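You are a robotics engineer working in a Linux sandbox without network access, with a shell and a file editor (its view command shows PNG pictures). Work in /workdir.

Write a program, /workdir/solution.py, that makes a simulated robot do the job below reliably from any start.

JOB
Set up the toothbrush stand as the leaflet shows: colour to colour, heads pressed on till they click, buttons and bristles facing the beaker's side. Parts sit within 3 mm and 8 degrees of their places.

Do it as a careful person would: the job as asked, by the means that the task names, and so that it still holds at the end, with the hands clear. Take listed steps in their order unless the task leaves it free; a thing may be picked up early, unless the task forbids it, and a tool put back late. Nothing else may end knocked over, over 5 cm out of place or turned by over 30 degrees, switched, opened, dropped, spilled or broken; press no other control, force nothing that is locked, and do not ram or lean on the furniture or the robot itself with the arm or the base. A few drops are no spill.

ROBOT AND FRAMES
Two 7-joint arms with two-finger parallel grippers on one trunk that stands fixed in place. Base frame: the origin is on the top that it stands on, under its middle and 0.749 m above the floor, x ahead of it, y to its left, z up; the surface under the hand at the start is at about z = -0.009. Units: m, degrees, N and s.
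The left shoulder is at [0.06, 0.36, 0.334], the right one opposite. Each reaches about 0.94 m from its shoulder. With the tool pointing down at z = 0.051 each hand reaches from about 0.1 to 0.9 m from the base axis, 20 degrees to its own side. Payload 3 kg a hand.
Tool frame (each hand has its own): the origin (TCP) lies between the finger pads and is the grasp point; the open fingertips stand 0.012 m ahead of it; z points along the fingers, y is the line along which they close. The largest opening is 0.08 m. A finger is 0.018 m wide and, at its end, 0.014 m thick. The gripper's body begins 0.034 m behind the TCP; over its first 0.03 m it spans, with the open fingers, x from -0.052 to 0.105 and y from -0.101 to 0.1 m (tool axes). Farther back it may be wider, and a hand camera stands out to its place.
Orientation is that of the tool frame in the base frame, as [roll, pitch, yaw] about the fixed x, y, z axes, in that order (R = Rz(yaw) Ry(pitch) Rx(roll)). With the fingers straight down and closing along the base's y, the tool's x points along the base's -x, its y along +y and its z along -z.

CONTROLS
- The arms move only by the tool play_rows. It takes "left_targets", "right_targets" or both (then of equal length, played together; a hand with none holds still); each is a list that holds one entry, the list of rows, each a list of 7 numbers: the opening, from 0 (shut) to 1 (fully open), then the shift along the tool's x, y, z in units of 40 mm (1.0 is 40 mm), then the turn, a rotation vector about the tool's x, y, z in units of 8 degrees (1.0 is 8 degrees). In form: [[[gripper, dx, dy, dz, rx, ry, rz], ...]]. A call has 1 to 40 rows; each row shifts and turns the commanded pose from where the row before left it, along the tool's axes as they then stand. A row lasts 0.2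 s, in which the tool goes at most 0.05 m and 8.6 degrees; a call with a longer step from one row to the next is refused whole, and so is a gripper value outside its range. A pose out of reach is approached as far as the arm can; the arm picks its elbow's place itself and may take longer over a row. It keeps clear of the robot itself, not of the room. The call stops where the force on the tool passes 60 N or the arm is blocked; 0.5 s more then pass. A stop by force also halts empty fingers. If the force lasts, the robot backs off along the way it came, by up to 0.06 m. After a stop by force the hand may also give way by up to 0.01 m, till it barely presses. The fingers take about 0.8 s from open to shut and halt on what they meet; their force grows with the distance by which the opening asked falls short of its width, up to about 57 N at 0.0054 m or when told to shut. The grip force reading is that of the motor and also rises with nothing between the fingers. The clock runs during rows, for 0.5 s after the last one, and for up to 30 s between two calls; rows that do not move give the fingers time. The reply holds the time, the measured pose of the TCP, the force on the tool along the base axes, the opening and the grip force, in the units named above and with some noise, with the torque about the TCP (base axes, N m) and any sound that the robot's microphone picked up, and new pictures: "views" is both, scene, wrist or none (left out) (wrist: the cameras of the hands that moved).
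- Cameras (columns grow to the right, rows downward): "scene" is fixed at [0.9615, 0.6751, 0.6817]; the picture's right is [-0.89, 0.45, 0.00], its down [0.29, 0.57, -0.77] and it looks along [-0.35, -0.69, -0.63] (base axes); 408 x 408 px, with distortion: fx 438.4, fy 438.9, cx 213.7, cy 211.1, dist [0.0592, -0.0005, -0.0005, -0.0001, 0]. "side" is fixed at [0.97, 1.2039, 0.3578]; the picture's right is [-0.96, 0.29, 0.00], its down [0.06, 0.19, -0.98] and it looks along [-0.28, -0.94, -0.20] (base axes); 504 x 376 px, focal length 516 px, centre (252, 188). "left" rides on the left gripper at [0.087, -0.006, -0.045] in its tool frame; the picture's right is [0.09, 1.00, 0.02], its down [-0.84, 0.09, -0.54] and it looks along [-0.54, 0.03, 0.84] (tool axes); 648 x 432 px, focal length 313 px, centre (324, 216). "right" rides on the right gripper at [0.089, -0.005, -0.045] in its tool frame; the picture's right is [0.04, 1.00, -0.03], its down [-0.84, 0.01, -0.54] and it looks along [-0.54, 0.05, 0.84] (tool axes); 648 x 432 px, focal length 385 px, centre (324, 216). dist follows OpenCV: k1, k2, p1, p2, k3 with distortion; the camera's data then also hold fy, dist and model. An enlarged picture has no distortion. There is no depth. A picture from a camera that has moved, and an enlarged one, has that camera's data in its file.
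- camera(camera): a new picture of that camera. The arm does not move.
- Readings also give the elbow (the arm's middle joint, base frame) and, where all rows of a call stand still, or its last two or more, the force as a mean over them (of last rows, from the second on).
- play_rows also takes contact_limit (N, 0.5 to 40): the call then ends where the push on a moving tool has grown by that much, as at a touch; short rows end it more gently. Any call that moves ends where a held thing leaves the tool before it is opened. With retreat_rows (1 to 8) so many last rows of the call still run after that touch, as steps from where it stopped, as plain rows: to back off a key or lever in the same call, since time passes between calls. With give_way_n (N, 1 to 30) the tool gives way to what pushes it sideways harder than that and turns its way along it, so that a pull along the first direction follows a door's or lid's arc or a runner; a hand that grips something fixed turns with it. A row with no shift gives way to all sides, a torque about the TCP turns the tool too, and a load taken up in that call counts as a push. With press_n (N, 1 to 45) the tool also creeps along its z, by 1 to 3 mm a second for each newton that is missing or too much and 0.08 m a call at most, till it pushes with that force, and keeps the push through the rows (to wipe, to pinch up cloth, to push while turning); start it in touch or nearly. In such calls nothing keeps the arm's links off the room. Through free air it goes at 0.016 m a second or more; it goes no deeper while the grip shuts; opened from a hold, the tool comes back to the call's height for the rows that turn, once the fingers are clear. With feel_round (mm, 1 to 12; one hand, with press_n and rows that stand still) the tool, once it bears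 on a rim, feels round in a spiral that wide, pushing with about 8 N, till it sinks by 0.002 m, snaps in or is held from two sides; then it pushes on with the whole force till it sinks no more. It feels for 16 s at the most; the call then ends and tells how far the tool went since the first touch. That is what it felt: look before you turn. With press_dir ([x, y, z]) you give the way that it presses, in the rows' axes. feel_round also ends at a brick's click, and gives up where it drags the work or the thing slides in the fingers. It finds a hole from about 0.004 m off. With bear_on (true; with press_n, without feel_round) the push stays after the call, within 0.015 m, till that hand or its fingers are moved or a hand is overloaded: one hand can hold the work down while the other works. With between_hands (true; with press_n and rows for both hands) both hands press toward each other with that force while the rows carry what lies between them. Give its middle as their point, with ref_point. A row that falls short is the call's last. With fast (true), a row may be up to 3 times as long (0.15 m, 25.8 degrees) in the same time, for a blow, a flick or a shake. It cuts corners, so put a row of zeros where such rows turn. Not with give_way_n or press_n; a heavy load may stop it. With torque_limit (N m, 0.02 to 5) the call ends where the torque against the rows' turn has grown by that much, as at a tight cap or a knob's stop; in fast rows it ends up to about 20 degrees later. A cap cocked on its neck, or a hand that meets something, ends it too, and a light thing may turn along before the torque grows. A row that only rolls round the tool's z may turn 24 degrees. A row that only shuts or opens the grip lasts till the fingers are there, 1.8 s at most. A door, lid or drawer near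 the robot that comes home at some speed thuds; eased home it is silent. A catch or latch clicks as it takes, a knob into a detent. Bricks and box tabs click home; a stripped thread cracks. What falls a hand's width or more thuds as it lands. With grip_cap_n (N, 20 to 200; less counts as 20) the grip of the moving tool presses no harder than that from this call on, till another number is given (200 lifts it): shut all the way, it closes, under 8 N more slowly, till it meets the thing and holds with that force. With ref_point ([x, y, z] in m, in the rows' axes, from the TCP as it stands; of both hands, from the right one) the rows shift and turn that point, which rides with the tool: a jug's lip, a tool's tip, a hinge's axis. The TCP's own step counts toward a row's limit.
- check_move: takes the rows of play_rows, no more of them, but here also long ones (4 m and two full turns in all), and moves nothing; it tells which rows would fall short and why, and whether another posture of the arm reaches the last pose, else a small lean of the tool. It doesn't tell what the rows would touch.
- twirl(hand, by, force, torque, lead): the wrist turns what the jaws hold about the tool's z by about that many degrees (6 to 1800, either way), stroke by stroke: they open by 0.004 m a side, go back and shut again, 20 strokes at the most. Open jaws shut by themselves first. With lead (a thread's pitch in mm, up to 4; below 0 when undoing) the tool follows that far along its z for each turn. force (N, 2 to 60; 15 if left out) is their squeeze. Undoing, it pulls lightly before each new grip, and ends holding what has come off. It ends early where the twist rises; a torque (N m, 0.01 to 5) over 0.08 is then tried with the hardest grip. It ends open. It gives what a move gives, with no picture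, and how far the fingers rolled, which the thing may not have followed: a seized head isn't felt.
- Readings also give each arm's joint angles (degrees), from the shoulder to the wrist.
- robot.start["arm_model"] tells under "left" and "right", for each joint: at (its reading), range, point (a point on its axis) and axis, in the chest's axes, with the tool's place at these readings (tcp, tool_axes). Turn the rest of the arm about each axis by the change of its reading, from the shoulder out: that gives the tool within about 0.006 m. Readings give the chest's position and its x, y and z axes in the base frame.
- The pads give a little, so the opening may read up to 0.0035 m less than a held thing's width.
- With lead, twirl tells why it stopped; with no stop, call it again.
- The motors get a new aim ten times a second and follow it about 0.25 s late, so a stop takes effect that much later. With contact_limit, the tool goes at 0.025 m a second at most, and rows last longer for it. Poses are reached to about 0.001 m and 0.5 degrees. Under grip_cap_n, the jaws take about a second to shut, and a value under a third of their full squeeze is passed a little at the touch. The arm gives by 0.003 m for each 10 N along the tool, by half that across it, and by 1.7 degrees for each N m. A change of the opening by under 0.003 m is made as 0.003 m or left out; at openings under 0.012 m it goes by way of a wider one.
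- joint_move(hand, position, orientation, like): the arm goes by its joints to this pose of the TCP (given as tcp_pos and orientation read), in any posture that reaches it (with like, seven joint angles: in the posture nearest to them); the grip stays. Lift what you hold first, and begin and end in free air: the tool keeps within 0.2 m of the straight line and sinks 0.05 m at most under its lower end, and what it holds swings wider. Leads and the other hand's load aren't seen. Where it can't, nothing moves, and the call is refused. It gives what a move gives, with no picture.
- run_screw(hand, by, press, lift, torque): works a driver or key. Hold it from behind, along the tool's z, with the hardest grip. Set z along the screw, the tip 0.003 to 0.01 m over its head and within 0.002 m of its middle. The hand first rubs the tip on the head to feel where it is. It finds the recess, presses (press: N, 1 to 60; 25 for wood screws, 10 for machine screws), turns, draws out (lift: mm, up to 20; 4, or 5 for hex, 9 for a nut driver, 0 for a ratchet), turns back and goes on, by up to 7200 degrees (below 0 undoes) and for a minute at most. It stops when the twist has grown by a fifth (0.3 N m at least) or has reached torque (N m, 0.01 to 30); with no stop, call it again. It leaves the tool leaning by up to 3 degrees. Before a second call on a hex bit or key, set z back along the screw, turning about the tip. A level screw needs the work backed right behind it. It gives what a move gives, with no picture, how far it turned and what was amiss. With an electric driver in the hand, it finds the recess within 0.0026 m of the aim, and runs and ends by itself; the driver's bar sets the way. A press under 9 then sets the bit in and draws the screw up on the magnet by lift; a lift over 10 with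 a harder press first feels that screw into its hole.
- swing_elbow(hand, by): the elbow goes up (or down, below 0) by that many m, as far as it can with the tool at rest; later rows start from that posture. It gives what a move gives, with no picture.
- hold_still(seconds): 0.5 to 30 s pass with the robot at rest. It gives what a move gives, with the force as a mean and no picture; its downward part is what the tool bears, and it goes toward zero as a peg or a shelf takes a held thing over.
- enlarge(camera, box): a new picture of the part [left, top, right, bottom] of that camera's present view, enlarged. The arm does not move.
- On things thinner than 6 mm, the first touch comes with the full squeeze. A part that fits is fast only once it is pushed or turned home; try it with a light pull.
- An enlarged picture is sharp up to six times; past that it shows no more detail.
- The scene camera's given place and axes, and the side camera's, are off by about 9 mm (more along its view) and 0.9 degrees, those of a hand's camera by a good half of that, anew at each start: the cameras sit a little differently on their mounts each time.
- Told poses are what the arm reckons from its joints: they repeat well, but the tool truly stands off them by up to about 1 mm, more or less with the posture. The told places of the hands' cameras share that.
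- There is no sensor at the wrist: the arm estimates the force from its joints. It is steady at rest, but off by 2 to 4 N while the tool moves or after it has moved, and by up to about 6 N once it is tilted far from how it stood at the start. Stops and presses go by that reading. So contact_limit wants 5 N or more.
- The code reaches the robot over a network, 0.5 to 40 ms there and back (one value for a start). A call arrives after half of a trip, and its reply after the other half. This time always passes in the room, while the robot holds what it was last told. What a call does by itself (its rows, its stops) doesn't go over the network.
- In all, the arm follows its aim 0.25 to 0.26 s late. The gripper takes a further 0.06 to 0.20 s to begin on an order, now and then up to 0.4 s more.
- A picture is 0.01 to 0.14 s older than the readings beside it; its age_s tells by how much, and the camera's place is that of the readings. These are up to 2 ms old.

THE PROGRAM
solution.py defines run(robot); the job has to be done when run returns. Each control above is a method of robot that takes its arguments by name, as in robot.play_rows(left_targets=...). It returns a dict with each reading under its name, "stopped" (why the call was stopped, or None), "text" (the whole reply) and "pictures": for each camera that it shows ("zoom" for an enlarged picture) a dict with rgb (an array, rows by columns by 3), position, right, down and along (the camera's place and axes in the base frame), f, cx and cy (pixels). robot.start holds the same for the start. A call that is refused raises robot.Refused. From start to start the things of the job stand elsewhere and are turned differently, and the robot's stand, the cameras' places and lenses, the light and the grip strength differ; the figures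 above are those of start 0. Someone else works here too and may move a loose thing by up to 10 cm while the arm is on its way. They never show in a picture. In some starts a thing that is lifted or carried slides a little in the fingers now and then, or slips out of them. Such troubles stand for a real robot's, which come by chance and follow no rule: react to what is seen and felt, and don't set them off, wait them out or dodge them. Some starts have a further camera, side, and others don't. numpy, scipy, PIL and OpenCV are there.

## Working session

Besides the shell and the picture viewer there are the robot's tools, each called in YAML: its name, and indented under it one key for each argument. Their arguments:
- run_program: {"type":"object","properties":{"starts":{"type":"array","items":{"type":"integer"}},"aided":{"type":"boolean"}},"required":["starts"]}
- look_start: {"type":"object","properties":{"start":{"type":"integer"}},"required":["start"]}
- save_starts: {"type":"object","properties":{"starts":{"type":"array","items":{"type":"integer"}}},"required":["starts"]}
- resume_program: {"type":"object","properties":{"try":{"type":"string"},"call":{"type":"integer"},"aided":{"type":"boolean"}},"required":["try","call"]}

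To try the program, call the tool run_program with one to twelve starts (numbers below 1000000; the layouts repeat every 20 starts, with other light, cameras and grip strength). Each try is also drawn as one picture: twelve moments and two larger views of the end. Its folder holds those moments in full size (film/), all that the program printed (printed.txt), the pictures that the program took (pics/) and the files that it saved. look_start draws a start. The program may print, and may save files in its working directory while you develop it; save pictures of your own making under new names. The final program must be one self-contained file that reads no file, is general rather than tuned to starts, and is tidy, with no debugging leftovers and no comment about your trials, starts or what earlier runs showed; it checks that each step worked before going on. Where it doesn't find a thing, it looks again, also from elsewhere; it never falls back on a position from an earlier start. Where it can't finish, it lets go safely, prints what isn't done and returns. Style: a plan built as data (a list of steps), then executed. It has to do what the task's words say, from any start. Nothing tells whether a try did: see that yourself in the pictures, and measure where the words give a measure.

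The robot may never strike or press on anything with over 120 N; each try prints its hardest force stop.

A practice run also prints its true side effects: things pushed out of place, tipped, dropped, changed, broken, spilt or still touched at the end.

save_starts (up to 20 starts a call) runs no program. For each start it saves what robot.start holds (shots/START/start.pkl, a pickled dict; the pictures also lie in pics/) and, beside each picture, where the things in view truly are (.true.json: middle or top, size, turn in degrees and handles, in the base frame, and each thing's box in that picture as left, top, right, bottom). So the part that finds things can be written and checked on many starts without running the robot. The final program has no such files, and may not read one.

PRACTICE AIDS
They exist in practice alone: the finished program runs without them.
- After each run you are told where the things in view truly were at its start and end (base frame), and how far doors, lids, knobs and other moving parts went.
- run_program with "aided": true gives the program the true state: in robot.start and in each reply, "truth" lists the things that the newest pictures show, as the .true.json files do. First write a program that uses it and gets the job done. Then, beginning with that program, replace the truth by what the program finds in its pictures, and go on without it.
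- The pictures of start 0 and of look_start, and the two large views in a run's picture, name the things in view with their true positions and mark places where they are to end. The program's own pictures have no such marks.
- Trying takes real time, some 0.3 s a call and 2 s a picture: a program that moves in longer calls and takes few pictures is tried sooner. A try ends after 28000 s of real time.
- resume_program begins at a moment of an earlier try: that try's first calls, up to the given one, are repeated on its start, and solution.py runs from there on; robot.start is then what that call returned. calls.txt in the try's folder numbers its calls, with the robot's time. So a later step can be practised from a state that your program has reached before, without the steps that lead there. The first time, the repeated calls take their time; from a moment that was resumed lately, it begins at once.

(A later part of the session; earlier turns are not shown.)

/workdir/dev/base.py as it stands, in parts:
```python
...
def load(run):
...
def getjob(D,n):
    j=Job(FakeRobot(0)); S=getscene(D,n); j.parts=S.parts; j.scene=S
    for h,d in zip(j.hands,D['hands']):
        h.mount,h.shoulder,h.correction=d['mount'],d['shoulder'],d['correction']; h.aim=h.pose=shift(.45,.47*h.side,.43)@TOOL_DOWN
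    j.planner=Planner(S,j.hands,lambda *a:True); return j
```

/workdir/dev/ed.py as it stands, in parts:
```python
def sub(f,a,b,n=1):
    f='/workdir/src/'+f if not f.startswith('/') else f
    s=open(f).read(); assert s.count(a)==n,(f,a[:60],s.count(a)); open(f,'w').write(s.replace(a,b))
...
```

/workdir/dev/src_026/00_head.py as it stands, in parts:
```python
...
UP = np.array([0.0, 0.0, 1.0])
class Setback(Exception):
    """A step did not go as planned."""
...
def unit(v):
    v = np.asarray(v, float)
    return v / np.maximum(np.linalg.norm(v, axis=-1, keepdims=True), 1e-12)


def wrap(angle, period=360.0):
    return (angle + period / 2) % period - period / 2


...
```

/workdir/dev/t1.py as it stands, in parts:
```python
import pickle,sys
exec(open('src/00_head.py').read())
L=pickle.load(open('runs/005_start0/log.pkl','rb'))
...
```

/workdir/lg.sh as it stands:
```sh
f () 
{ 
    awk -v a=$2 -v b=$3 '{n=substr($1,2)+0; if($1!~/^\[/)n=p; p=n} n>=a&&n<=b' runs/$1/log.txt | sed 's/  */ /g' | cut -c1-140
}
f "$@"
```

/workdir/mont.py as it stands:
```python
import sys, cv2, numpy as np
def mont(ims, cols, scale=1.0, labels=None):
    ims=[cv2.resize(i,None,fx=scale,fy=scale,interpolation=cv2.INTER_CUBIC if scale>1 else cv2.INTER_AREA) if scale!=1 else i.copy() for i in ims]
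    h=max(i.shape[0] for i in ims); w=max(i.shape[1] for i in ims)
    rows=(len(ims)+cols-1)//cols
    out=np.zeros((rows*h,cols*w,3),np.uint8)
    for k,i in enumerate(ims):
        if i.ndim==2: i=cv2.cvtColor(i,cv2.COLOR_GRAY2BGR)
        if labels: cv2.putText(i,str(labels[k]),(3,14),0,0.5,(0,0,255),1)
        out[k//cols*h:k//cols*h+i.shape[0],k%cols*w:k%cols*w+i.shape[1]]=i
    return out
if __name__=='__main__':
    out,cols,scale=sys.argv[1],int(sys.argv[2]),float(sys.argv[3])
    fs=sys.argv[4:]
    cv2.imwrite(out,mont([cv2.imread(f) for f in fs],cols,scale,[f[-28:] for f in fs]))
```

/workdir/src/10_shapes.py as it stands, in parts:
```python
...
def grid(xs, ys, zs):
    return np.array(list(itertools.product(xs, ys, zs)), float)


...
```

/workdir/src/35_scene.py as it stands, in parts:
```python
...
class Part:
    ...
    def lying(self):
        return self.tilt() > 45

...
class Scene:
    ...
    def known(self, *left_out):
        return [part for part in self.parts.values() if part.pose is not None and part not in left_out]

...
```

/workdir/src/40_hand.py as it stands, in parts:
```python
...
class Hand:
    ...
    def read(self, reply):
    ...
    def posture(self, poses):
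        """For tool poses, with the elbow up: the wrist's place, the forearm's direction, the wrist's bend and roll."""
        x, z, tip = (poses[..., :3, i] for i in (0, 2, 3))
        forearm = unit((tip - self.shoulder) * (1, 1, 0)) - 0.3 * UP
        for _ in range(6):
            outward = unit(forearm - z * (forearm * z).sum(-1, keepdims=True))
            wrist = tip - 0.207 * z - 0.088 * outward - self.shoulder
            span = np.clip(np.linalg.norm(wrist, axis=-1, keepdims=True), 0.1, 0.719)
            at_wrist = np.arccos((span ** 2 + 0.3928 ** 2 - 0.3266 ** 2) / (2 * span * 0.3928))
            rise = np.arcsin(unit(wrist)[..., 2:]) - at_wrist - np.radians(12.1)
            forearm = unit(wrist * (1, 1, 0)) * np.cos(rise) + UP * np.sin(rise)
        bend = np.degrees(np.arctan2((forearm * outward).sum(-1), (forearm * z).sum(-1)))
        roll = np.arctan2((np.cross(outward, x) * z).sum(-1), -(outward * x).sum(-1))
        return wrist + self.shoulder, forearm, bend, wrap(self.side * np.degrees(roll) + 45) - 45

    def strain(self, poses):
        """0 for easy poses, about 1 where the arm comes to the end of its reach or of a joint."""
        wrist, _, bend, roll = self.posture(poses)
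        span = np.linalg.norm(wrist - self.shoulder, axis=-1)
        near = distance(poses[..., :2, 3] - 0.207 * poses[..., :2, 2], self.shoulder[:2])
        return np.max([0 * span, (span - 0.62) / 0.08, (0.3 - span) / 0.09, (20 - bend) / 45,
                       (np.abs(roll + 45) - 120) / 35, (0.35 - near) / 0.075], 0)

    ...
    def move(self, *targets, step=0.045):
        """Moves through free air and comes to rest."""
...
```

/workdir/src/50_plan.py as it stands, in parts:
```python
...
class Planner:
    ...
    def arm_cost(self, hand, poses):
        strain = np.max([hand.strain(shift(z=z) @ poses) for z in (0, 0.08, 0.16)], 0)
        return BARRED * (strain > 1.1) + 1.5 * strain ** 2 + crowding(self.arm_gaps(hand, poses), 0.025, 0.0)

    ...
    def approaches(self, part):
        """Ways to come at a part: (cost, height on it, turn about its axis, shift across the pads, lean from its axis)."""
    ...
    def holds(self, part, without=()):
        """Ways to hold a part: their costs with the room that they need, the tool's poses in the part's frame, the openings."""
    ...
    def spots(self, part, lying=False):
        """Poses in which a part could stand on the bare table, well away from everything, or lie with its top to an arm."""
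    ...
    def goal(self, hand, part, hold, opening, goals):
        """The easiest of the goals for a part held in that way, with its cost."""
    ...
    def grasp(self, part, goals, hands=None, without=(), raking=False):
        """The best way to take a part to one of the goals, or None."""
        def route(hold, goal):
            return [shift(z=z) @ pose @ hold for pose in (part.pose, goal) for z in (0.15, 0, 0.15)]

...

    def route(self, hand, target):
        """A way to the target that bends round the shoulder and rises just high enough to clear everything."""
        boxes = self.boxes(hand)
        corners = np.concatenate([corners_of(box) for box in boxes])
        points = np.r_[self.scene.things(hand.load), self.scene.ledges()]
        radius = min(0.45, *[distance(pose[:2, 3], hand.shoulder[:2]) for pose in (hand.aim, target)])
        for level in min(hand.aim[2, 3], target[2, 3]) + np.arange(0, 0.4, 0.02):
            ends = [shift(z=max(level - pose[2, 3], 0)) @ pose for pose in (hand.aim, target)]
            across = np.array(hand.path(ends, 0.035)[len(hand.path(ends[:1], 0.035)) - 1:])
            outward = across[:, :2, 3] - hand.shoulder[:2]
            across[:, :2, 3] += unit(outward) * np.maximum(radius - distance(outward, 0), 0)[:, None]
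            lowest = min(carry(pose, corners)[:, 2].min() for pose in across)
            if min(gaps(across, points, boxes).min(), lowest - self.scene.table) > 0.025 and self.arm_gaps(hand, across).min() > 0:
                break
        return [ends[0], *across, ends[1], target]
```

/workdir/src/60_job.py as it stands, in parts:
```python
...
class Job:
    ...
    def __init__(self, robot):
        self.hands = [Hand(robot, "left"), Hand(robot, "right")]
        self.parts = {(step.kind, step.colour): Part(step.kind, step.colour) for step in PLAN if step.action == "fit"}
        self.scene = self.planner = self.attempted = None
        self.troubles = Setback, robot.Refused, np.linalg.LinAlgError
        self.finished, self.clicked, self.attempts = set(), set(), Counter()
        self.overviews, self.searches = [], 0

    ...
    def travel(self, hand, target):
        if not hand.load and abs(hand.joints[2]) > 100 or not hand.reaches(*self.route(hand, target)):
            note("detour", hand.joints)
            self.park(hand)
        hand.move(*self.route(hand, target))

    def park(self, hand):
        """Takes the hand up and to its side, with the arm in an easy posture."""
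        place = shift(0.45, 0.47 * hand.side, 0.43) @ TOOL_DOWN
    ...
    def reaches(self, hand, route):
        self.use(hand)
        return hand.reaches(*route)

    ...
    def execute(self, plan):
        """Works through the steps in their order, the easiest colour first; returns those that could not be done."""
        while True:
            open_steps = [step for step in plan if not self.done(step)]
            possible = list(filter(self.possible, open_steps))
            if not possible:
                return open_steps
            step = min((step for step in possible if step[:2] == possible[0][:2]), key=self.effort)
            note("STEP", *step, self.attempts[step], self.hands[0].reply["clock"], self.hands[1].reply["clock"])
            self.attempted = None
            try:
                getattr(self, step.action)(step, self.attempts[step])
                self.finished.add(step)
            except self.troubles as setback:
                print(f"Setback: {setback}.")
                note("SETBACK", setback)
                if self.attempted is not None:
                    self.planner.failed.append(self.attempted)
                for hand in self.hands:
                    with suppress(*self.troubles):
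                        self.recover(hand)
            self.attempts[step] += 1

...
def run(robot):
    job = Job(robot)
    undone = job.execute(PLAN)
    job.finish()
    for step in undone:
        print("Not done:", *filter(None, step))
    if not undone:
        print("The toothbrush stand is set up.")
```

```bash
cd /workdir && bash lg.sh 031_start193 560 680 | head -90; echo; grep -n "detour\|unwind\|resync" runs/031_start172/log.txt | cut -c1-200; cat dev/base.py | head -80
```

```text
[568 p130] tray 0.96 [471.4 305.8 5.6]
[568 p130] follow stand 0.97 [-0.3 0.1 0. ] [ 0. -0. 0.]
[568 p130] head (purple) 0.48 0.05 [400.8 49.1 -4.2] 1.0
[568 p130] head (purple) 0.88 0.78 [614.5 147.3 5.1] -0.02
[569 p131] closer 0.39 [615.2 146.1 3. ] 0.02
[569 p131] head (purple) 0.72 0.21 [395.8 42.1 30.8] 0.12
[569 p131] head (purple) 0.66 0.30 [579. 130. 6.8] 0.02
[569 p131] head (purple) 0.66 0.58 [390.7 111.7 27.2] 0.05
[570 p132] closer 0.25 [390.3 111.1 28. ] -0.0
[570 p132] head (purple) 0.62 0.52 [387.7 127.4 29.5] -0.05
[571 p133] closer 0.31 [386.9 124.1 31.9] -0.06
[583 p137] tray 0.93 [ 530.9 -224.2 5.6]
[583 p137] follow stand 0.99 [-0.1 -0.4 0. ] [ 0. -0. 0.]
[583 p137] head (purple) 0.68 0.40 [466.1 -89.3 -3.8] 1.0
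[584 p138] head (purple) 0.68 0.04 [386.9 88. -2. ] 1.0
[584 p138] head (purple) 0.88 0.84 [614.4 146.5 5.7] -0.04
[585 p139] closer 0.81 [614.8 146.4 5.4] -0.08
[585 p139] STEP fit head orange 7 945.2 233.6
[587 p139] setting aside head (orange) False
[588 p139] detour [-14.7 -7. 49. 120. -6.1 72.7 -52.6]
[592 p139] resync [ -33.8 -18.6 -143.8] [ -5.6 4.8 -96.3] [ 61.1 -79.9 -80.8 146.4 -89.9 77.2 -208.8]
[592 p139] SETBACK the left arm fell short
 TRUTH off by 4: brush head [0.529, 0.582, 0.003] -58.0 90
[593 p139] STEP fit head orange 8 963.2 233.6
[595 p139] setting aside head (orange) False
[596 p139] detour [ 68.7 -98.5 -69. 143.9 -91.9 100.5 -208.5]
[598 p139] unwind [ 70.8 -98.6 -65. 142.1 -89.4 103.5 -208.4]
[601 p139] resync [ -33.7 -17.5 -142.6] [ -5.8 4.8 -96.5] [ 61.5 -82.2 -80.7 146.3 -91.1 79.4 -208.7]
[601 p139] SETBACK the left arm fell short
[602 p139] STEP fit head orange 9 981.8 233.6
[604 p139] setting aside head (orange) False
[605 p139] detour [ 68.3 -98.7 -69.3 144.1 -92.2 100.3 -208.7]
[607 p139] unwind [ 70.6 -98.7 -64.9 142.1 -89.5 103.4 -208.6]
[610 p139] resync [ -32. -19.8 -141.5] [ -5.7 4.9 -96.4] [ 60.4 -74.6 -81.6 146.5 -87.8 72.3 -208.5]
[610 p139] SETBACK the left arm fell short
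[611 p139] STEP fit head orange 10 999.9 233.6
[613 p139] setting aside head (orange) False
[614 p139] detour [ 68.5 -98.8 -69.4 144. -92.1 100.3 -208.7]
[616 p139] unwind [ 70.9 -98.7 -65. 141.9 -89.3 103.5 -208.6]
[619 p139] resync [ -32.5 -16.8 -142.5] [ -5.7 4.7 -96.4] [ 60.3 -76. -81.3 146.6 -88.4 73.6 -208.8]
[619 p139] SETBACK the left arm fell short
[620 p139] STEP fit head orange 11 1017.9 233.6
[622 p139] setting aside head (orange) False
[623 p139] detour [ 68.3 -98.7 -69.2 144. -92.2 100.5 -208.9]
[625 p139] unwind [ 70.6 -98.7 -64.9 142.1 -89.6 103.7 -208.8]
[628 p139] resync [ -33.7 -17.7 -142.9] [ -5.6 4.8 -96.3] [ 61.4 -82.6 -80.7 146.4 -91.3 79.5 -208.8]
[628 p139] SETBACK the left arm fell short
[629 p139] STEP fit head purple 0 1036.2 233.6
[631 p139] setting aside head (purple) False
[632 p139] detour [ 68.5 -98.7 -69.2 143.9 -92. 100.4 -208.8]
[634 p139] unwind [ 70.7 -98.6 -64.9 142. -89.4 103.3 -208.7]
[637 p139] resync [ -32.8 -19.9 -143. ] [ -5.5 4.9 -95.9] [ 61.8 -83.3 -80.6 146.6 -91.7 80.2 -208.9]
[637 p139] SETBACK the left arm fell short
[638 p139] STEP fit head purple 1 1054.3 233.6
[640 p139] setting aside head (purple) False
[641 p139] detour [ 68.8 -98.6 -69.1 144. -92.3 100.7 -208.9]
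[643 p139] unwind [ 71. -98.5 -64.9 142.2 -89.6 103.7 -208.9]
[646 p139] resync [ -32.8 -17.5 -142.4] [ -5.7 5. -96.5] [ 60.5 -76.8 -81.3 146.4 -88.5 74.2 -208.9]
[646 p139] SETBACK the left arm fell short
[647 p139] STEP fit head purple 2 1072.4 233.6
[649 p139] setting aside head (purple) False
[650 p139] detour [ 68.5 -98.6 -69.3 143.8 -92. 100.5 -208.8]
[652 p139] unwind [ 70.8 -98.6 -65. 141.8 -89.3 103.7 -208.6]
[655 p139] resync [ -34.2 -18.2 -143. ] [ -5.5 4.5 -96.5] [ 61.5 -82.1 -80.7 146.4 -91.4 79.1 -208.5]
[655 p139] SETBACK the left arm fell short
[656 p139] STEP fit head purple 3 1090.4 233.6
[658 p139] setting aside head (purple) False
[659 p139] detour [ 68.6 -98.8 -69.1 143.8 -92.3 100.4 -208.7]
[661 p139] unwind [ 70.8 -98.7 -64.9 142. -89.7 103.4 -208.6]
[664 p139] resync [ -33.4 -19.3 -143. ] [ -5.4 5.1 -96.4] [ 60.6 -76.6 -81.3 146.4 -88.3 73.9 -208.7]
[664 p139] SETBACK the left arm fell short
[665 p139] STEP fit head purple 4 1108.5 233.6
[667 p139] setting aside head (purple) False
[668 p139] detour [ 68.7 -98.6 -69.3 143.7 -91.9 100.4 -208.6]
[670 p139] unwind [ 70.9 -98.6 -65. 141.8 -89.3 103.4 -208.5]
[673 p139] resync [ -32.4 -20.1 -143.1] [ -5.6 4.6 -96. ] [ 59.9 -71.1 -81.5 146.6 -86.1 69.3 -209. ]
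[673 p139] SETBACK the left arm fell short
[674 p139] STEP fit head purple 5 1126.7 233.6
[676 p139] setting aside head (purple) False
[677 p139] detour [ 68.6 -98.8 -69.2 144.3 -92.4 100.5 -208.5]
[679 p139] unwind [ 70.8 -98.7 -64.9 142.3 -89.8 103.5 -208.5]

323:[566 p108] detour [-129.7  -44.9  125.4  133.2  125.6   23.    90. ]
324:[570 p108] resync [  -6.6    0.4 -105.1] [ -5.2   4.8 -95.3] [  73.6  -63.5  -91.3  141.1  -87.3   59.2 -209.1]
326:[571 p108] resync [-2.6 12.1 46.4] [ 0.7 -0.1 -1. ] [  72.6  -62.9  -89.5  141.3  -86.3   59.4 -208.5]
329:[574 p108] detour [  72.6  -62.9  -89.5  141.3  -86.3   59.4 -208.5]
330:[576 p108] resync [-1.5 25.2 83.5] [ 0.  -0.1 -0.5] [  72.7  -76.9  -82.8  140.9  -89.7   74.7 -208.8]
331:[576 p108] unwind [  72.7  -76.9  -82.8  140.9  -89.7   74.7 -208.8]
373:[601 p113] unwind [ 54.3 -51.5 -49.7 129.4 -36.6  90.   18.3]
import glob,pickle,sys,time,json,os
sys.path.insert(0,'/workdir')
from mont import mont
for _f in sorted(glob.glob('/workdir/src/*.py')): exec(compile(open(_f).read(),_f,'exec'))
np.set_printoptions(precision=2,suppress=True,linewidth=170)
def draw(view,items,scale=1):
    im=cv2.resize(view.rgb[:,:,::-1].copy(),None,fx=scale,fy=scale,interpolation=cv2.INTER_CUBIC)
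    for shape,pose in items:
        _,px,n=outline(view,shape,inverse(view.pose)@pose)
        for p in (px+0.5)*scale-0.5: cv2.circle(im,tuple(np.round(p*8).astype(int)),8,(0,255,0),-1,cv2.LINE_AA,3)
    return im
NOTES=[]
def note(*a): NOTES.append(' '.join(str(x) for x in a))
def mkparts(): return {(k,c):Part(k,c) for k,c in [(k,c) for k in('handle','ring','head') for c in COLOURS]+[('beaker',None),('tube',None)]}
def mkview(l,c=np.eye(4),w=.08): return View(l['pic'],c,[carry(l['pose'],corners_of(b+np.array([[-1],[1]])*MM)) for b in hand_boxes(w)[:6]])
NAMES={'handle':'toothbrush handle','ring':'marker ring','head':'brush head','beaker':'rinsing beaker','tube':'travel toothpaste'}
def errors(S,T):
    o=[]
    for (k,c),p in S.parts.items():
        ts=[t for t in T if t['name']==NAMES[k]]
        if p.pose is None: o.append(f'{p} MISSING'); continue
        m=S.middle(p)+(p.pose[:3,0]*1.5*S.scale if k=='head' else 0)
        t=ts[COLOURS.index(c)] if k in('handle','ring') and len(ts)==4 else min(ts,key=lambda t:np.linalg.norm(m-t['centre']))
        e=(m-t['centre'])*1e3; y=wrap(heading(p.pose[:3,1])-t['yaw'],180 if k=='tube' else 360) if k in('handle','head','tube') else 0
        if np.abs(e).max()>2.2 or abs(y)>8 or abs(p.tilt()-t['tilt'])>5: o.append(f'{p} {e} yaw {y:.0f} tilt {p.tilt():.0f}/{t["tilt"]}')
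    return o
def load(run):
    D=pickle.load(open(f'/workdir/runs/{run}/data.pkl','rb')); fs=sorted(glob.glob(f'/workdir/runs/{run}/pics/*_zoom.png'),key=lambda f:int(os.path.basename(f).split('_')[0]))
    for v,f in zip(D['views'],fs): v['file']=f
    D['n0']=n0=[v['n'] for v in D['views'] if v['stand'] is not None][0]
    if 'balance' not in D['hands'][0]:
        S=getscene(D,n0)
        for h,name in zip(D['hands'],('left','right')):
            V=[getview(D,k) for k in range(n0-12,n0)]; c=colour_at([v for v in V if v.info['hand']==name],S.on_stand(circle(10,-8)+(*WELLS['beaker'][:2],0)))/STAND_TINT
            h['balance']=c[1]/c
    return D
def getview(D,n):
    v=[v for v in D['views'] if v['n']==n][0]
    t=v['told']; pic=dict(rgb=cv2.imread(v['file'])[:,:,::-1].copy(),position=t[:3,3],right=t[:3,0],down=t[:3,1],along=t[:3,2],f=v['f'],cx=v['centre'][0]+.5,cy=v['centre'][1]+.5)
    h=D['hands'][v['hand']=='right']; V=View(pic,h['correction'],v['fingers'],h.get('balance',np.ones(3))); V.info=v; return V
def getscene(D,n):
    v=[v for v in D['views'] if v['n']==n][0]
    S=Scene.__new__(Scene); vars(S).update(D['scene']); S.parts=mkparts()
    for k,(p,s,h) in v['parts'].items(): S.parts[k].pose,S.parts[k].seated,S.parts[k].hue=p,s,h
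    if v['stand'] is not None: S.stand=v['stand']
    if v.get('trays') is not None: S.trays=v['trays']
    return S
def overlay(D,n,S=None):
    V=getview(D,n); S=S or getscene(D,n)
    im=draw(V,[(p.shape,p.pose@sized(S.scale)) for p in S.known()]+[(TRAY,t) for t in S.trays])
    cv2.putText(im,str(n),(5,20),0,.7,(0,0,255),2); return im
def sheet(ims,cols,out='/tmp/o.png',w=640):
    ims=[cv2.resize(i,(w,w*i.shape[0]//i.shape[1]),interpolation=cv2.INTER_AREA) for i in ims]
    h=max(i.shape[0] for i in ims); ims=[cv2.copyMakeBorder(i,0,h-i.shape[0],0,0,0) for i in ims]
    ims+=[0*ims[0]]*(-len(ims)%cols)
    cv2.imwrite(out,np.vstack([np.hstack(ims[i:i+cols]) for i in range(0,len(ims),cols)]))
class FakeRobot:
    class Refused(Exception): pass
    def __init__(s,n=0): s.start=pickle.load(open(f'/workdir/shots/{n}/start.pkl','rb'))
    def check_move(s,**k): return dict(text='ok')
def getjob(D,n):
    j=Job(FakeRobot(0)); S=getscene(D,n); j.parts=S.parts; j.scene=S
    for h,d in zip(j.hands,D['hands']):
        h.mount,h.shoulder,h.correction=d['mount'],d['shoulder'],d['correction']; h.aim=h.pose=shift(.45,.47*h.side,.43)@TOOL_DOWN
    j.planner=Planner(S,j.hands,lambda *a:True); return j
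```

```bash
cd /workdir && sed -n '585,604p' runs/031_start193/calls.txt | cut -c1-400; cat > /tmp/t.py <<'E'
exec(open('dev/base.py').read())
D=load('031_start193'); j=getjob(D,139); S=j.scene
s=pickle.load(open('shots/0/start.pkl','rb')); am=s['arm_model']; print(am['left'])
for p in S.known():
    if p.kind=='head': print(p,p.pose[:3,3],p.pose[:3,2],p.seated)
p=j.parts['head','orange']
for p in S.known():
  if p.kind=='head' and p.lying():
    g=j.planner.grasp(p,j.planner.spots(p))
    if not g: print(p,'none'); continue
    h=g.hand; pose=p.pose@g.hold; print(p,h.name,g.cost,pose,h.posture(pose),h.posture(h.aim),h.strain(pose))
E
python3 /tmp/t.py
```

```text
585 947.5 s enlarge
586 948.1 s check_move
587 948.2 s check_move
588 948.3 s check_move
589 948.3 s check_move
590 953.0 s play_rows
591 960.3 s play_rows
592 961.1 s play_rows
593 963.2 s play_rows
594 964.1 s check_move
595 964.2 s check_move
596 964.2 s check_move
597 964.3 s check_move
598 965.5 s play_rows
599 971.2 s joint_move
600 978.6 s play_rows
601 979.3 s play_rows
602 981.8 s play_rows
603 982.7 s check_move
604 982.7 s check_move
{'at': [5.05, -5.8, 6.36, 139.36, 0.89, 46.39, 10.78], 'range': [[-164.0, 164.0], [-99.0, 99.0], [-164.0, 164.0], [6.0, 174.0], [-164.0, 164.0], [-33.0, 179.0], [-209.0, 119.0]], 'point': [[0.06, 0.36, 0.0], [0.06, 0.36, 0.0], [0.0282, 0.3628, 0.3144], [0.1086, 0.3465, 0.3227], [0.4375, 0.2827, 0.1177], [0.4375, 0.2827, 0.1177], [0.524, 0.2662, 0.0107]], 'axis': [[0.0, 0.0, -1.0], [0.088, 0.9961, 0.0], [0.1007, -0.0089, -0.9949], [0.1973, 0.9803, 0.0112], [-0.7116, 0.1353, 0.6895], [0.1868, 0.9824, 0.0], [-0.0003, 0.0001, 1.0]], 'slides': [False, False, False, False, False, False, False], 'tcp': [0.524, 0.2662, -0.0893], 'tool_axes': [[-1.0, -0.0003, -0.0003], [-0.0003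, 1.0, -0.0001], [0.0003, -0.0001, -1.0]]}
head (teal) [ 0.45 -0.07  0.13] [ 0. -0.  1.] True
head (orange) [0.56 0.6  0.01] [-0.91 -0.42  0.04] False
head (yellow) [0.52 0.25 0.01] [-0.99 -0.12 -0.02] False
head (orange) left 3.149574384868113 [[-0.84 -0.42  0.35  0.52]
 [-0.39  0.91  0.16  0.58]
 [-0.38  0.   -0.92  0.01]
 [ 0.    0.    0.    1.  ]] (array([0.52, 0.58, 0.24]), array([ 0.43,  0.2 , -0.88]), np.float64(-5.698805370228403), np.float64(-179.98869340103886)) (array([0.37, 0.45, 0.64]), array([ 0.93,  0.26, -0.25]), np.float64(75.73366656605755), np.float64(-15.745238483920645)) 0.5710845637828534
head (yellow) none
```

```bash
cd /workdir && cp -r src dev/src_031 && cat dev/ed.py && cat > /tmp/t.py <<'E'
exec(open('dev/base.py').read())
D=load('031_start193'); j=getjob(D,139); S=j.scene
p=j.parts['head','orange']
c,h,o=j.planner.holds(p); A=j.planner.approaches(p); goals=j.planner.spots(p); print(len(goals))
for i in range(0,len(c),2):
    if c[i]<100:
        H=j.hands[0]; pose=p.pose@h[i]
        print(np.round(A[i//2],3),round(c[i],1),j.planner.arm_cost(H,pose[None]),np.round(H.posture(pose)[2:]),j.planner.goal(H,p,h[i],o[i],goals)[0])
E
python3 /tmp/t.py; grep -c detour runs/0[23]*/log.txt | grep -v ":0" | tr '\n' ' '
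```

```text
def sub(f,a,b,n=1):
    f='/workdir/src/'+f if not f.startswith('/') else f
    s=open(f).read(); assert s.count(a)==n,(f,a[:60],s.count(a)); open(f,'w').write(s.replace(a,b))
def between(f,a,b,new):
    f='/workdir/src/'+f if not f.startswith('/') else f
    s=open(f).read(); assert s.count(a)==1,(f,a,s.count(a)); i=s.index(a); j=s.index(b,i+1) if b else len(s); open(f,'w').write(s[:i]+new+s[j:])
1704
[  0.63   0.01  22.26   0.   -55.  ] 0.6 [0.77] [5. 0.] 583.4675966860768
[   0.47    0.01 -157.74    0.     65.  ] 0.5 [1.03] [ -10. -180.] 276.5985098773832
[  0.47   0.01  22.26   0.   -65.  ] 0.5 [1.03] [-10.   0.] 776.6303100275896
[   0.87    0.01 -157.74    0.     75.  ] 0.9 [2.02] [  1. -35.] 330.49861114885005
[  0.87   0.01  22.26   0.   -75.  ] 0.9 [104.83] [   1. -215.] 967.4903964493541
[   1.47    0.01 -157.74    0.     90.  ] 1.5 [0.] [24. -0.] 318.1917756160706
[  1.47   0.01  22.26   0.   -90.  ] 1.5 [0.28] [  24. -180.] 1100.125433205257
[   2.47    0.01 -157.74    0.    115.  ] 2.5 [0.] [62. -0.] 2414.9586128992682
[  0.4    0.02  22.26   0.   -55.  ] 1.5 [0.75] [6. 0.] 408.1537439036383
[   0.24    0.02 -157.74    0.     65.  ] 0.3 [0.99] [  -9. -180.] 145.30092060114558
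[  0.24   0.02  22.26   0.   -65.  ] 0.2 [0.99] [-9.  0.] 583.3244508028711
[   0.64    0.02 -157.74    0.     75.  ] 0.6 [0.7] [ -11. -114.] 188.4591494049795
[  0.64   0.02  22.26   0.   -75.  ] 0.6 [0.7] [-11.  66.] 759.6127193523428
[   1.24    0.02 -157.74    0.     90.  ] 1.2 [0.] [23. -0.] 262.12365613301824
[  1.24   0.02  22.26   0.   -90.  ] 1.2 [0.28] [  23. -180.] 975.518926572111
[   2.24    0.02 -157.74    0.    115.  ] 2.2 [0.] [61. -0.] 2222.008193730464
[   0.24    0.02 -157.74    0.     65.  ] 0.3 [0.95] [  -8. -180.] 122.23983610978935
[  0.24   0.02  22.26   0.   -65.  ] 0.2 [0.95] [-8.  0.] 498.25510353676106
[   0.64    0.02 -157.74    0.     75.  ] 0.6 [1.34] [ -22. -175.] 154.61465864359403
[  0.64   0.02  22.26   0.   -75.  ] 0.6 [1.34] [-22.   5.] 659.3879364471205
[   1.24    0.02 -157.74    0.     90.  ] 1.2 [0.] [22. -0.] 214.57514622884796
[  1.24   0.02  22.26   0.   -90.  ] 1.2 [0.28] [  22. -180.] 859.5342885752939
[   2.24    0.02 -157.74    0.    115.  ] 2.2 [0.] [60. -0.] 2037.940670012847
[   0.9     0.04 -157.74    0.     65.  ] 1.9 [0.84] [  -6. -180.] 0.45652846429611926
[  0.9    0.04  22.26   0.   -65.  ] 1.8 [102.69] [-6.  0.] 300.58469173491125
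[   1.3     0.04 -157.74    0.     75.  ] 1.3 [1.18] [ -20. -179.] 2.8909746697032426
[  1.3    0.04  22.26   0.   -75.  ] 1.3 [1.18] [-20.   1.] 418.8416750490687
[   1.9     0.04 -157.74    0.     90.  ] 1.9 [0.] [20. -0.] 124.10791279080605
[  1.9    0.04  22.26   0.   -90.  ] 1.9 [0.28] [  20. -180.] 573.5844081394058
runs/026_start121/log.txt:1 runs/026_start122/log.txt:1 runs/026_start123/log.txt:1 runs/026_start127/log.txt:1 runs/031_start172/log.txt:2 runs/031_start175/log.txt:1 runs/031_start193/log.txt:29 
```

```bash
cd /workdir && cat > /tmp/e.py <<'E'
exec(open('/workdir/dev/ed.py').read())
sub('40_hand.py','''        forearm = unit((tip - self.shoulder) * (1, 1, 0)) - 0.3 * UP
        for _ in range(6):
            outward = unit(forearm - z * (forearm * z).sum(-1, keepdims=True))
''','''        forearm = usual = unit((tip - self.shoulder) * (1, 1, 0)) - 0.3 * UP
        for _ in range(6):
            outward = unit(across(forearm, z) * np.sign(dot(across(forearm, z), usual)) + 0.05 * across(usual, z))
''')
sub('40_hand.py','''        bend = np.degrees(np.arctan2((forearm * outward).sum(-1), (forearm * z).sum(-1)))
        roll = np.arctan2((np.cross(outward, x) * z).sum(-1), -(outward * x).sum(-1))
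''','''        bend = np.degrees(np.arctan2(dot(forearm, outward), dot(forearm, z)))[..., 0]
        roll = np.arctan2(dot(np.cross(outward, x), z), -dot(outward, x))[..., 0]
''')
sub('00_head.py','''def wrap(angle''','''def dot(a, b):
    return (a * b).sum(-1, keepdims=True)


def across(v, axis):
    """The part of a vector that is square to an axis."""
    return v - axis * dot(v, axis)


def wrap(angle''')
s=open('/workdir/src/50_plan.py').read()
i=s.index('    def route(self, hand, target)')
s=s[:i]+s[i:].replace('across','crossing')
open('/workdir/src/50_plan.py','w').write(s)
E
python3 /tmp/e.py; grep -n "across\b" src/*.py | grep -v '"""' | cut -c1-140; grep -n "\bdot\b" src/*.py | cut -c1-120; python3 /tmp/t.py | head -40
```

```text
src/00_head.py:32:def across(v, axis):
src/35_scene.py:132:        across = np.linspace(-190, 190, 7)
src/35_scene.py:133:        looks = [("pale", 1.0, np.r_[grid([-10], across, [0]), grid([-60, -120], [-190, 190], [0])]),
src/35_scene.py:134:                 ("pale", -1.0, np.r_[grid([20], across, [0]), grid([-20, -60], [-235, 235], [0])])]
src/40_hand.py:43:            outward = unit(across(forearm, z) * np.sign(dot(across(forearm, z), usual)) + 0.05 * across(usual, z))
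src/00_head.py:28:def dot(a, b):
src/00_head.py:34:    return v - axis * dot(v, axis)
src/40_hand.py:43:            outward = unit(across(forearm, z) * np.sign(dot(across(forearm, z), usual)) + 0.05 * acros
src/40_hand.py:49:        bend = np.degrees(np.arctan2(dot(forearm, outward), dot(forearm, z)))[..., 0]
src/40_hand.py:50:        roll = np.arctan2(dot(np.cross(outward, x), z), -dot(outward, x))[..., 0]
1704
[  0.63   0.01  22.26   0.   -55.  ] 0.6 [103.29] [ -31. -180.] 583.1412812929041
[   0.47    0.01 -157.74    0.     65.  ] 0.5 [1.3] [-15.   0.] 276.25742446613083
[  0.47   0.01  22.26   0.   -65.  ] 0.5 [1.3] [ -15. -180.] 776.2880746921609
[   0.87    0.01 -157.74    0.     75.  ] 0.9 [0.28] [ 1. -1.] 330.44189034826536
[  0.87   0.01  22.26   0.   -75.  ] 0.9 [0.32] [   1. -181.] 967.4063969883997
[   1.47    0.01 -157.74    0.     90.  ] 1.5 [0.] [24. -0.] 318.1915036842035
[  1.47   0.01  22.26   0.   -90.  ] 1.5 [0.28] [  24. -180.] 1100.165490579751
[   2.47    0.01 -157.74    0.    115.  ] 2.5 [0.] [62. -0.] 2414.8730679227297
[  0.4    0.02  22.26   0.   -55.  ] 1.5 [102.97] [ -32. -180.] 407.829627760415
[   0.24    0.02 -157.74    0.     65.  ] 0.3 [1.31] [-16.   0.] 144.96177639252673
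[  0.24   0.02  22.26   0.   -65.  ] 0.2 [1.31] [ -16. -180.] 582.9845360819527
[   0.64    0.02 -157.74    0.     75.  ] 0.6 [0.3] [-0.  5.] 188.2068341223455
[  0.64   0.02  22.26   0.   -75.  ] 0.6 [0.3] [  -0. -175.] 759.0844623784972
[   1.24    0.02 -157.74    0.     90.  ] 1.2 [0.] [23. -0.] 262.1237501004691
[  1.24   0.02  22.26   0.   -90.  ] 1.2 [0.28] [  23. -180.] 975.5194383518639
[   2.24    0.02 -157.74    0.    115.  ] 2.2 [0.] [61. -0.] 2221.901102200901
[   0.24    0.02 -157.74    0.     65.  ] 0.3 [1.28] [-17.   0.] 121.90269983683484
[  0.24   0.02  22.26   0.   -65.  ] 0.2 [1.28] [ -17. -180.] 497.91756898965684
[   0.64    0.02 -157.74    0.     75.  ] 0.6 [0.33] [-1.  2.] 154.22983246201414
[  0.64   0.02  22.26   0.   -75.  ] 0.6 [0.33] [  -1. -178.] 659.0205916317572
[   1.24    0.02 -157.74    0.     90.  ] 1.2 [0.] [22. -0.] 214.5762172525777
[  1.24   0.02  22.26   0.   -90.  ] 1.2 [0.28] [  22. -180.] 859.5331672513058
[   2.24    0.02 -157.74    0.    115.  ] 2.2 [0.] [60. -0.] 2037.812829341753
[   0.9     0.04 -157.74    0.     65.  ] 1.9 [1.17] [-20.   0.] 0.12549404257174102
[  0.9    0.04  22.26   0.   -65.  ] 1.8 [1.17] [ -20. -180.] 300.2542844441947
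[   1.3     0.04 -157.74    0.     75.  ] 1.3 [0.41] [-3.  1.] 2.5234680515438845
[  1.3    0.04  22.26   0.   -75.  ] 1.3 [0.41] [  -3. -179.] 418.494594129961
[   1.9     0.04 -157.74    0.     90.  ] 1.9 [0.] [20. -0.] 124.11132751069742
[  1.9    0.04  22.26   0.   -90.  ] 1.9 [0.28] [  20. -180.] 573.5867238605794
```

```bash
cd /workdir && cat > /tmp/e.py <<'E'
exec(open('/workdir/dev/ed.py').read())
sub('35_scene.py','''        across = np.linspace(-190, 190, 7)''','''        width = np.linspace(-190, 190, 7)''')
sub('35_scene.py','''grid([-10], across, [0])''','''grid([-10], width, [0])''')
sub('35_scene.py','''grid([20], across, [0])''','''grid([20], width, [0])''')
sub('60_job.py','''            self.park(hand)
        hand.move(*self.route(hand, target))
''','''            self.park(hand)
            if not hand.reaches(*self.route(hand, target)):
                raise Setback(f"the {hand.name} arm does not reach")
        hand.move(*self.route(hand, target))
''')
sub('60_job.py','''                print(f"Setback: {setback}.")
''','''                self.setbacks[str(setback)] += 1
''')
sub('60_job.py','''        self.finished, self.clicked, self.attempts = set(), set(), Counter()
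''','''        self.finished, self.clicked, self.attempts, self.setbacks = set(), set(), Counter(), Counter()
''')
sub('60_job.py','''    for step in undone:
''','''    for setback, count in job.setbacks.items():
        print(f"Setback ({count}x): {setback}.")
    for step in undone:
''')
E
python3 /tmp/e.py; bash lg.sh 031_start193 215 330; echo ======; bash lg.sh 031_start175 225 330; grep -l levered runs/*/log.txt
```

```text
[216 p53] look ring (yellow) 0.87 0.88 [-0.4 0.1 0.9] [-0. 0.1 0.2]
[216 p53] sits ring (yellow) [-0.1 -0.1 0.7] 0.0 0.1
[216 p53] STEP fit ring orange 0 331.2 233.6
[216 p53] sits ring (orange) [ 218.9 385. -121.8] 0.0 0.0
[223 p53] setting aside head (purple) False
[226 p54] look head (purple) 0.87 1.24 [-0.3 0.1 -0.1] [ 0.1 -0. 0.6]
[227 p54] pick head (purple) left 0.6 [445.7 351.4 50.1] lean 0 turn 60 open 32.0
[230 p54] gripped 6.7 of 7.9 0.0 
[234 p55] in hand 0.86 [-1. 0.1 0.8] [-0. 0.6 -0. ] w 6.7
[241 p56] look head (purple) 0.92 1.25 [ 0.1 -0.4 -0. ] [ 0.1 0.1 -0.4]
[241 p56] STEP fit ring orange 1 359.4 233.6
[241 p56] sits ring (orange) [ 218.9 385. -121.8] 0.0 0.0
[242 p56] setting aside ring (orange) False
[245 p57] look ring (orange) 0.97 1.36 [-0.1 0.5 -1.1] [ 1.1 0.5 -0. ]
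[246 p57] pick ring (orange) left 2.4 [566.4 417.9 15.3] lean 0 turn 115 open 27.8
[250 p57] gripped 18.9 of 20.8 0.0 
[254 p57] levered [566.2 417.4 14.6] [ 2.5 -0.7 10.9] [-0.29, 1.26, 0.13] 0.0196
[257 p57] trial False 0.0013000000000000008 0.0192
[265 p57] levered [568.6 417.1 15.6] [ 1.4 -1.3 13.1] [-0.11, 0.52, 0.3] 0.0192
[268 p57] trial False 0.0022000000000000006 0.0189
[274 p57] SETBACK the ring (orange) does not come off the tray's rim
 TRUTH off by 368: marker ring [0.566, 0.418, 0.005] 10.0 0
[275 p57] STEP fit ring orange 2 479.4 233.6
[278 p58] TRUTH moved brush head [0.463, 0.24, 0.035] 87.0 -> [0.476, 0.22, 0.007] 90.0 90
[278 p58] TRUTH moved brush head [0.445, 0.275, 0.035] 141.0 -> [0.444, 0.251, 0.007] 58.0 93
[278 p58] TRUTH moved brush head [0.477, 0.312, 0.035] 73.0 -> [0.479, 0.297, 0.007] 48.0 93
[278 p58] TRUTH moved toothbrush handle [0.45, -0.064, 0.079] 104.0 -> [0.452, -0.066, 0.079] 104.0 0
[278 p58] TRUTH moved toothbrush handle [0.437, -0.006, 0.079] 103.0 -> [0.439, -0.008, 0.079] 103.0 0
[278 p58] TRUTH moved marker ring [0.566, 0.418, 0.005] 10.0 -> [0.572, 0.415, 0.006] 110.0 90
[281 p59] TRUTH moved brush head tray [0.458, 0.298, 0.003] 100.0 -> [0.472, 0.283, 0.003] 109.0 0
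[287 p61] tray 0.82 [472.3 283.3 5.6]
[287 p61] tray 0.18 [720.3 515.6 5.6]
[287 p61] follow stand 0.87 [ 0.9 -2.1 -0. ] [-0. -0. -0.]
[287 p61] lost head (teal)
[287 p61] lost head (orange)
[287 p61] lost head (yellow)
[287 p61] head (teal) 0.67 0.07 [455.1 430. -1.4] 1.0
[287 p61] head (teal) 0.61 0.20 [575.7 326.6 -2.6] 1.0
[287 p61] head (teal) 0.61 0.21 [573.2 343.9 -3.3] 1.0
[287 p61] head (teal) 0.60 0.18 [467.3 418.5 0.9] 1.0
[287 p61] head (teal) 0.59 0.19 [580.2 314.8 -3.1] 1.0
[287 p61] ring (orange) 0.85 0.58 [570.2 414.8 1.1] 0.98
[288 p62] closer 0.00 [569.7 415.1 2. ] 0.99
[288 p62] ring (orange) 0.58 0.29 [649.4 152.3 -3.1] 0.97
[288 p62] ring (orange) 0.58 0.28 [588.5 664.4 -5.7] 0.99
[288 p62] ring (orange) 0.48 0.00 [303.3 635.5 -6.3] 0.98
[288 p62] ring (orange) 0.47 0.24 [646.6 167.6 0.6] 0.97
[288 p62] head (teal) 0.81 0.82 [505.9 273.1 9.2] -0.04
[289 p63] closer 0.85 [505.8 273.3 8.6] -0.05
[289 p63] head (orange) 0.66 0.72 [511.8 221.8 9.2] -0.02
[290 p64] closer 0.68 [511.9 221.8 8.5] -0.02
[290 p64] head (yellow) 0.64 0.86 [474.6 232.6 9.2] -0.03
[291 p65] closer 0.83 [474.7 232.3 8.6] -0.04
[291 p65] ring (orange) 0.99 0.84 [575.9 416.4 6. ] 0.06
[292 p66] closer 0.89 [576.9 416.8 5.1] -0.0
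[292 p66] sits ring (orange) [ 228.5 381.9 -117.6] 0.0 90.1
[293 p66] setting aside ring (orange) True
[296 p67] look ring (orange) 1.00 0.96 [-0.2 -0. -0.9] [ 0. 0.9 -0. ]
 TRUTH off by 5: brush head [0.476, 0.22, 0.007] 90.0 90
 TRUTH off by 6: brush head [0.444, 0.251, 0.007] 58.0 93
 TRUTH off by 5: brush head [0.479, 0.297, 0.007] 48.0 93
[297 p67] pick ring (orange) left 5.7 [572.3 415.2 11.9] lean 14 turn 2 open 27.9
[300 p67] gripped 18.5 of 20.9 0.0 
[304 p68] in hand 0.82 [-1.1 0.2 1.7] [-0.4 -0.1 0. ] w 18.5
[309 p68] resync [ 3. 15.4 2.2] [-3.1 0.4 -1.2] [ 49. 30.5 -22. 123.9 -6.6 20.6 -100.2]
[322 p72] tray 0.94 [472.7 282.6 5.6]
[322 p72] follow stand 0.95 [ 1.5 -2.6 -0. ] [-0. -0. 0.]
[322 p72] ring (orange) 1.27 0.91 [622. 124.7 -3.8] 1.0
[323 p73] closer 0.91 [621.6 124.8 -2.2] 1.0
[323 p73] STEP fit ring orange 3 550.6 233.6
[323 p73] sits ring (orange) [ 208.5 89.4 -128.1] 0.0 0.0
[327 p74] look ring (orange) 0.97 1.24 [-0.4 0.2 0.3] [-0.7 1.5 0. ]
[328 p74] pick ring (orange) left 0.5 [622.1 124.6 10.1] lean 0 turn -161 open 27.9
======
[225 p53] lowered [ 0.5 -0.9 7.5] [-0.7 0.9 -0.6]
[227 p54] TRUTH in hand [ 2.4 -0.2 -0.2] yaw -0 tilt 0
[227 p54] in hand 0.83 [ 0.1 0.1 -0. ] [ 0.1 -0.1 -0. ] w 19.1
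[227 p54] handle 0.84 [ 0.1 -0.1 0.1]
[229 p54] lowered [ 1.7 -1.2 7.2] [-0.1 -0.4 0.6]
[230 p54] lowered [ 2.3 -0.3 7.4] [ 0.4 -1.3 0.2]
[232 p55] in hand 0.83 [-0.4 -0.2 -0.3] [-0.1 0.1 0. ] w 19.1
[232 p55] handle 0.85 [-0. 0.2 0.1]
[234 p55] lowered [-0.4 -0.8 -1.7] [ 0.1 0.8 -0.4]
[237 p56] look ring (yellow) 1.00 0.81 [-0.5 0.7 -0.2] [ 0.2 -0.5 -0.2]
[237 p56] sits ring (yellow) [-0.9 -0.1 -1.9] 0.0 0.5
[237 p56] STEP fit ring purple 0 375.0 322.4
[237 p56] sits ring (purple) [ 278.4 236.3 -128.8] 0.0 0.0
[238 p56] setting aside ring (purple) False
[241 p57] look ring (purple) 0.96 1.35 [-0.5 0.3 0.9] [-0.5 0.5 0. ]
[242 p57] pick ring (purple) left 2.2 [669.3 217.3 18.3] lean 0 turn -133 open 28.4
[246 p57] gripped 19.1 of 21.4 0.0 
[250 p57] levered [669.7 219.1 18.1] [-0.9 0.5 11.9] [0.5, 0.8, 0.13] 0.0196
[253 p57] trial False 0.0026999999999999975 0.0196
[259 p57] SETBACK the ring (purple) does not come off the tray's rim
 TRUTH off by 351: marker ring [0.669, 0.217, 0.009] 113.0 0
[260 p57] STEP fit ring purple 1 450.7 322.4
[263 p58] TRUTH moved brush head tray [0.525, 0.219, 0.007] 69.0 -> [0.529, 0.272, 0.007] 50.0 0
[263 p58] TRUTH moved travel toothpaste [0.441, 0.286, 0.068] 93.0 -> [0.418, 0.323, 0.015] 142.0 95
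[263 p58] TRUTH moved brush head [0.478, 0.172, 0.04] 40.0 -> [0.468, 0.206, 0.016] 11.0 79
[263 p58] TRUTH moved brush head [0.503, 0.199, 0.04] 89.0 -> [0.488, 0.217, 0.011] -174.0 93
[263 p58] TRUTH moved brush head [0.551, 0.231, 0.04] 12.0 -> [0.543, 0.237, 0.012] -19.0 85
[263 p58] TRUTH moved brush head [0.54, 0.268, 0.04] 43.0 -> [0.551, 0.275, 0.021] -6.0 71
[263 p58] TRUTH moved marker ring [0.669, 0.217, 0.009] 113.0 -> [0.681, 0.225, 0.009] 49.0 90
[272 p61] tray 0.73 [526.7 273.2 9.2]
[272 p61] tray 0.17 [804.6 36.8 9.2]
[272 p61] follow stand 0.80 [-0. 0.3 -0. ] [-0. 0. 0.1]
[272 p61] lost head (teal)
[272 p61] lost head (orange)
[272 p61] lost head (purple)
[272 p61] lost head (yellow)
[272 p61] lost tube
[272 p61] tube 0.67 0.22 [449.1 362.5 0.5] 1.0
[272 p61] tube 0.57 0.14 [455.2 353.6 2.8] 1.0
[272 p61] tube 0.52 0.22 [439.3 343.3 3.4] 1.0
[272 p61] tube 0.51 0.20 [442.7 365. 2.4] 1.0
[272 p61] tube 0.48 0.10 [454.1 383.3 2.2] 1.0
[272 p61] head (teal) 0.80 0.25 [421.3 14. -1.1] 1.0
[272 p61] head (teal) 0.79 0.28 [406.7 -4.2 5. ] 1.0
[272 p61] head (teal) 0.79 0.18 [418.4 63. -1.5] 1.0
[272 p61] head (teal) 0.77 0.17 [394.5 55.8 1.9] 1.0
[272 p61] head (teal) 0.76 0.32 [411.9 56.3 1.1] 1.0
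[272 p61] ring (purple) 0.89 0.54 [680.4 225.4 2.5] 1.0
[273 p62] closer 0.30 [679.8 225.4 1.9] 0.98
[273 p62] ring (purple) 0.32 0.11 [669.3 219.8 -0.3] 1.0
[273 p62] ring (purple) 0.30 0.06 [681.4 236.8 -1. ] 0.98
[273 p62] tube 0.92 0.95 [458.3 371.7 21.5] -0.08
[274 p63] closer 0.85 [458.4 370.7 22.6] -0.09
[274 p63] head (teal) 0.80 0.75 [554.7 271. 11.8] 0.07
[275 p64] closer 0.63 [555.3 271. 12.8] 0.03
[275 p64] head (orange) 0.77 0.80 [484.2 252.5 13.2] -0.04
[276 p65] closer 0.85 [484.3 252.2 11.7] -0.04
[276 p65] head (purple) 0.67 0.80 [463.8 241.5 12. ] 0.17
[277 p66] closer 0.87 [463.9 241.3 11.4] 0.19
[277 p66] head (yellow) 0.65 0.42 [387.4 60.4 36.6] -0.05
[278 p67] head (yellow) 0.60 -0.00 [486.7 225.9 9.1] 0.08
[278 p67] head (yellow) 0.59 0.27 [553. 287.3 15.2] -0.04
[278 p67] head (yellow) 0.57 0.05 [546. 232.9 8.7] 0.06
[278 p67] ring (purple) 0.95 0.68 [684. 219.5 9. ] -0.15
[279 p68] closer 0.78 [684.4 221.3 10.1] -0.01
[279 p68] sits ring (purple) [ 293. 240.1 -121.6] 0.0 90.7
[280 p68] setting aside ring (purple) True
[283 p69] look ring (purple) 0.95 0.99 [ 0.2 1. -0.2] [ 0.4 0.9 -0. ]
 TRUTH off by 5: brush head [0.488, 0.217, 0.011] -174.0 93
 TRUTH off by 39: brush head [0.551, 0.275, 0.021] -6.0 71
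[284 p69] pick ring (purple) left 1.1 [680.9 225.4 16.7] lean 35 turn -2 open 28.6
[287 p69] gripped 19.1 of 21.6 0.0 
[289 p69] detour [ 18.1 38.5 -3. 111.3 98. 15.5 61.6]
[293 p70] in hand 0.87 [-1.7 0. 1.1] [ 0.4 -0.1 0. ] w 19.1
[309 p74] tray 0.97 [ 487.3 -329.6 9.2]
[309 p74] tray 0.12 [ 800.2 -110.4 9.2]
[309 p74] follow stand 0.93 [-0.6 -0. 0. ] [-0. 0. 0.1]
[309 p74] head (yellow) 0.85 0.34 [ 406.5 -124.6 2.8] 1.0
[309 p74] head (yellow) 0.77 0.33 [406.3 -64.9 -1.8] 1.0
[309 p74] head (yellow) 0.72 0.32 [ 423.5 -154. 1.5] 1.0
[309 p74] head (yellow) 0.69 0.21 [ 430. -164.3 4.3] 1.0
[309 p74] ring (purple) 0.82 0.56 [619.1 9.1 3.2] 0.99
[310 p75] closer 0.34 [618.7 9.1 3.2] 0.99
[310 p75] ring (purple) 0.30 0.50 [615.8 3.4 -1.1] 1.0
[311 p76] closer 0.30 [617. 5.3 -1.5] 0.99
[311 p76] head (yellow) 0.65 0.40 [ 435.5 -177.7 26.1] 0.09
[312 p77] head (yellow) 0.65 0.41 [377.8 55.3 25.3] 0.3
[313 p78] closer 0.19 [377.4 54.7 25.9] 0.31
[313 p78] head (yellow) 0.61 0.12 [ 346.1 -168.2 34. ] -0.1
[313 p78] head (yellow) 0.59 0.34 [507.7 -92.6 27.8] 0.16
[313 p78] ring (purple) 0.94 0.80 [615. 7.9 9.9] 0.04
[314 p79] closer 0.92 [614.6 8.2 12.2] -0.01
[314 p79] STEP fit ring purple 2 531.1 322.4
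[314 p79] sits ring (purple) [ 215.2 29.4 -121.6] 0.0 90.5
[315 p79] setting aside ring (purple) True
[318 p80] look ring (purple) 0.99 0.99 [ 0.7 -0.5 -0.7] [ 0.8 1. -0. ]
[319 p80] pick ring (purple) left 0.5 [619.5 9.3 16.4] lean 25 turn 0 open 28.6
[322 p80] gripped 19.1 of 21.6 0.0 
[326 p81] in hand 0.88 [-1.2 0.2 1.3] [ 0.4 -0.1 0. ] w 19.1
runs/021_start133/log.txt
runs/022_start133/log.txt
runs/024_start133/log.txt
runs/025_start135/log.txt
runs/031_start175/log.txt
runs/031_start193/log.txt
```

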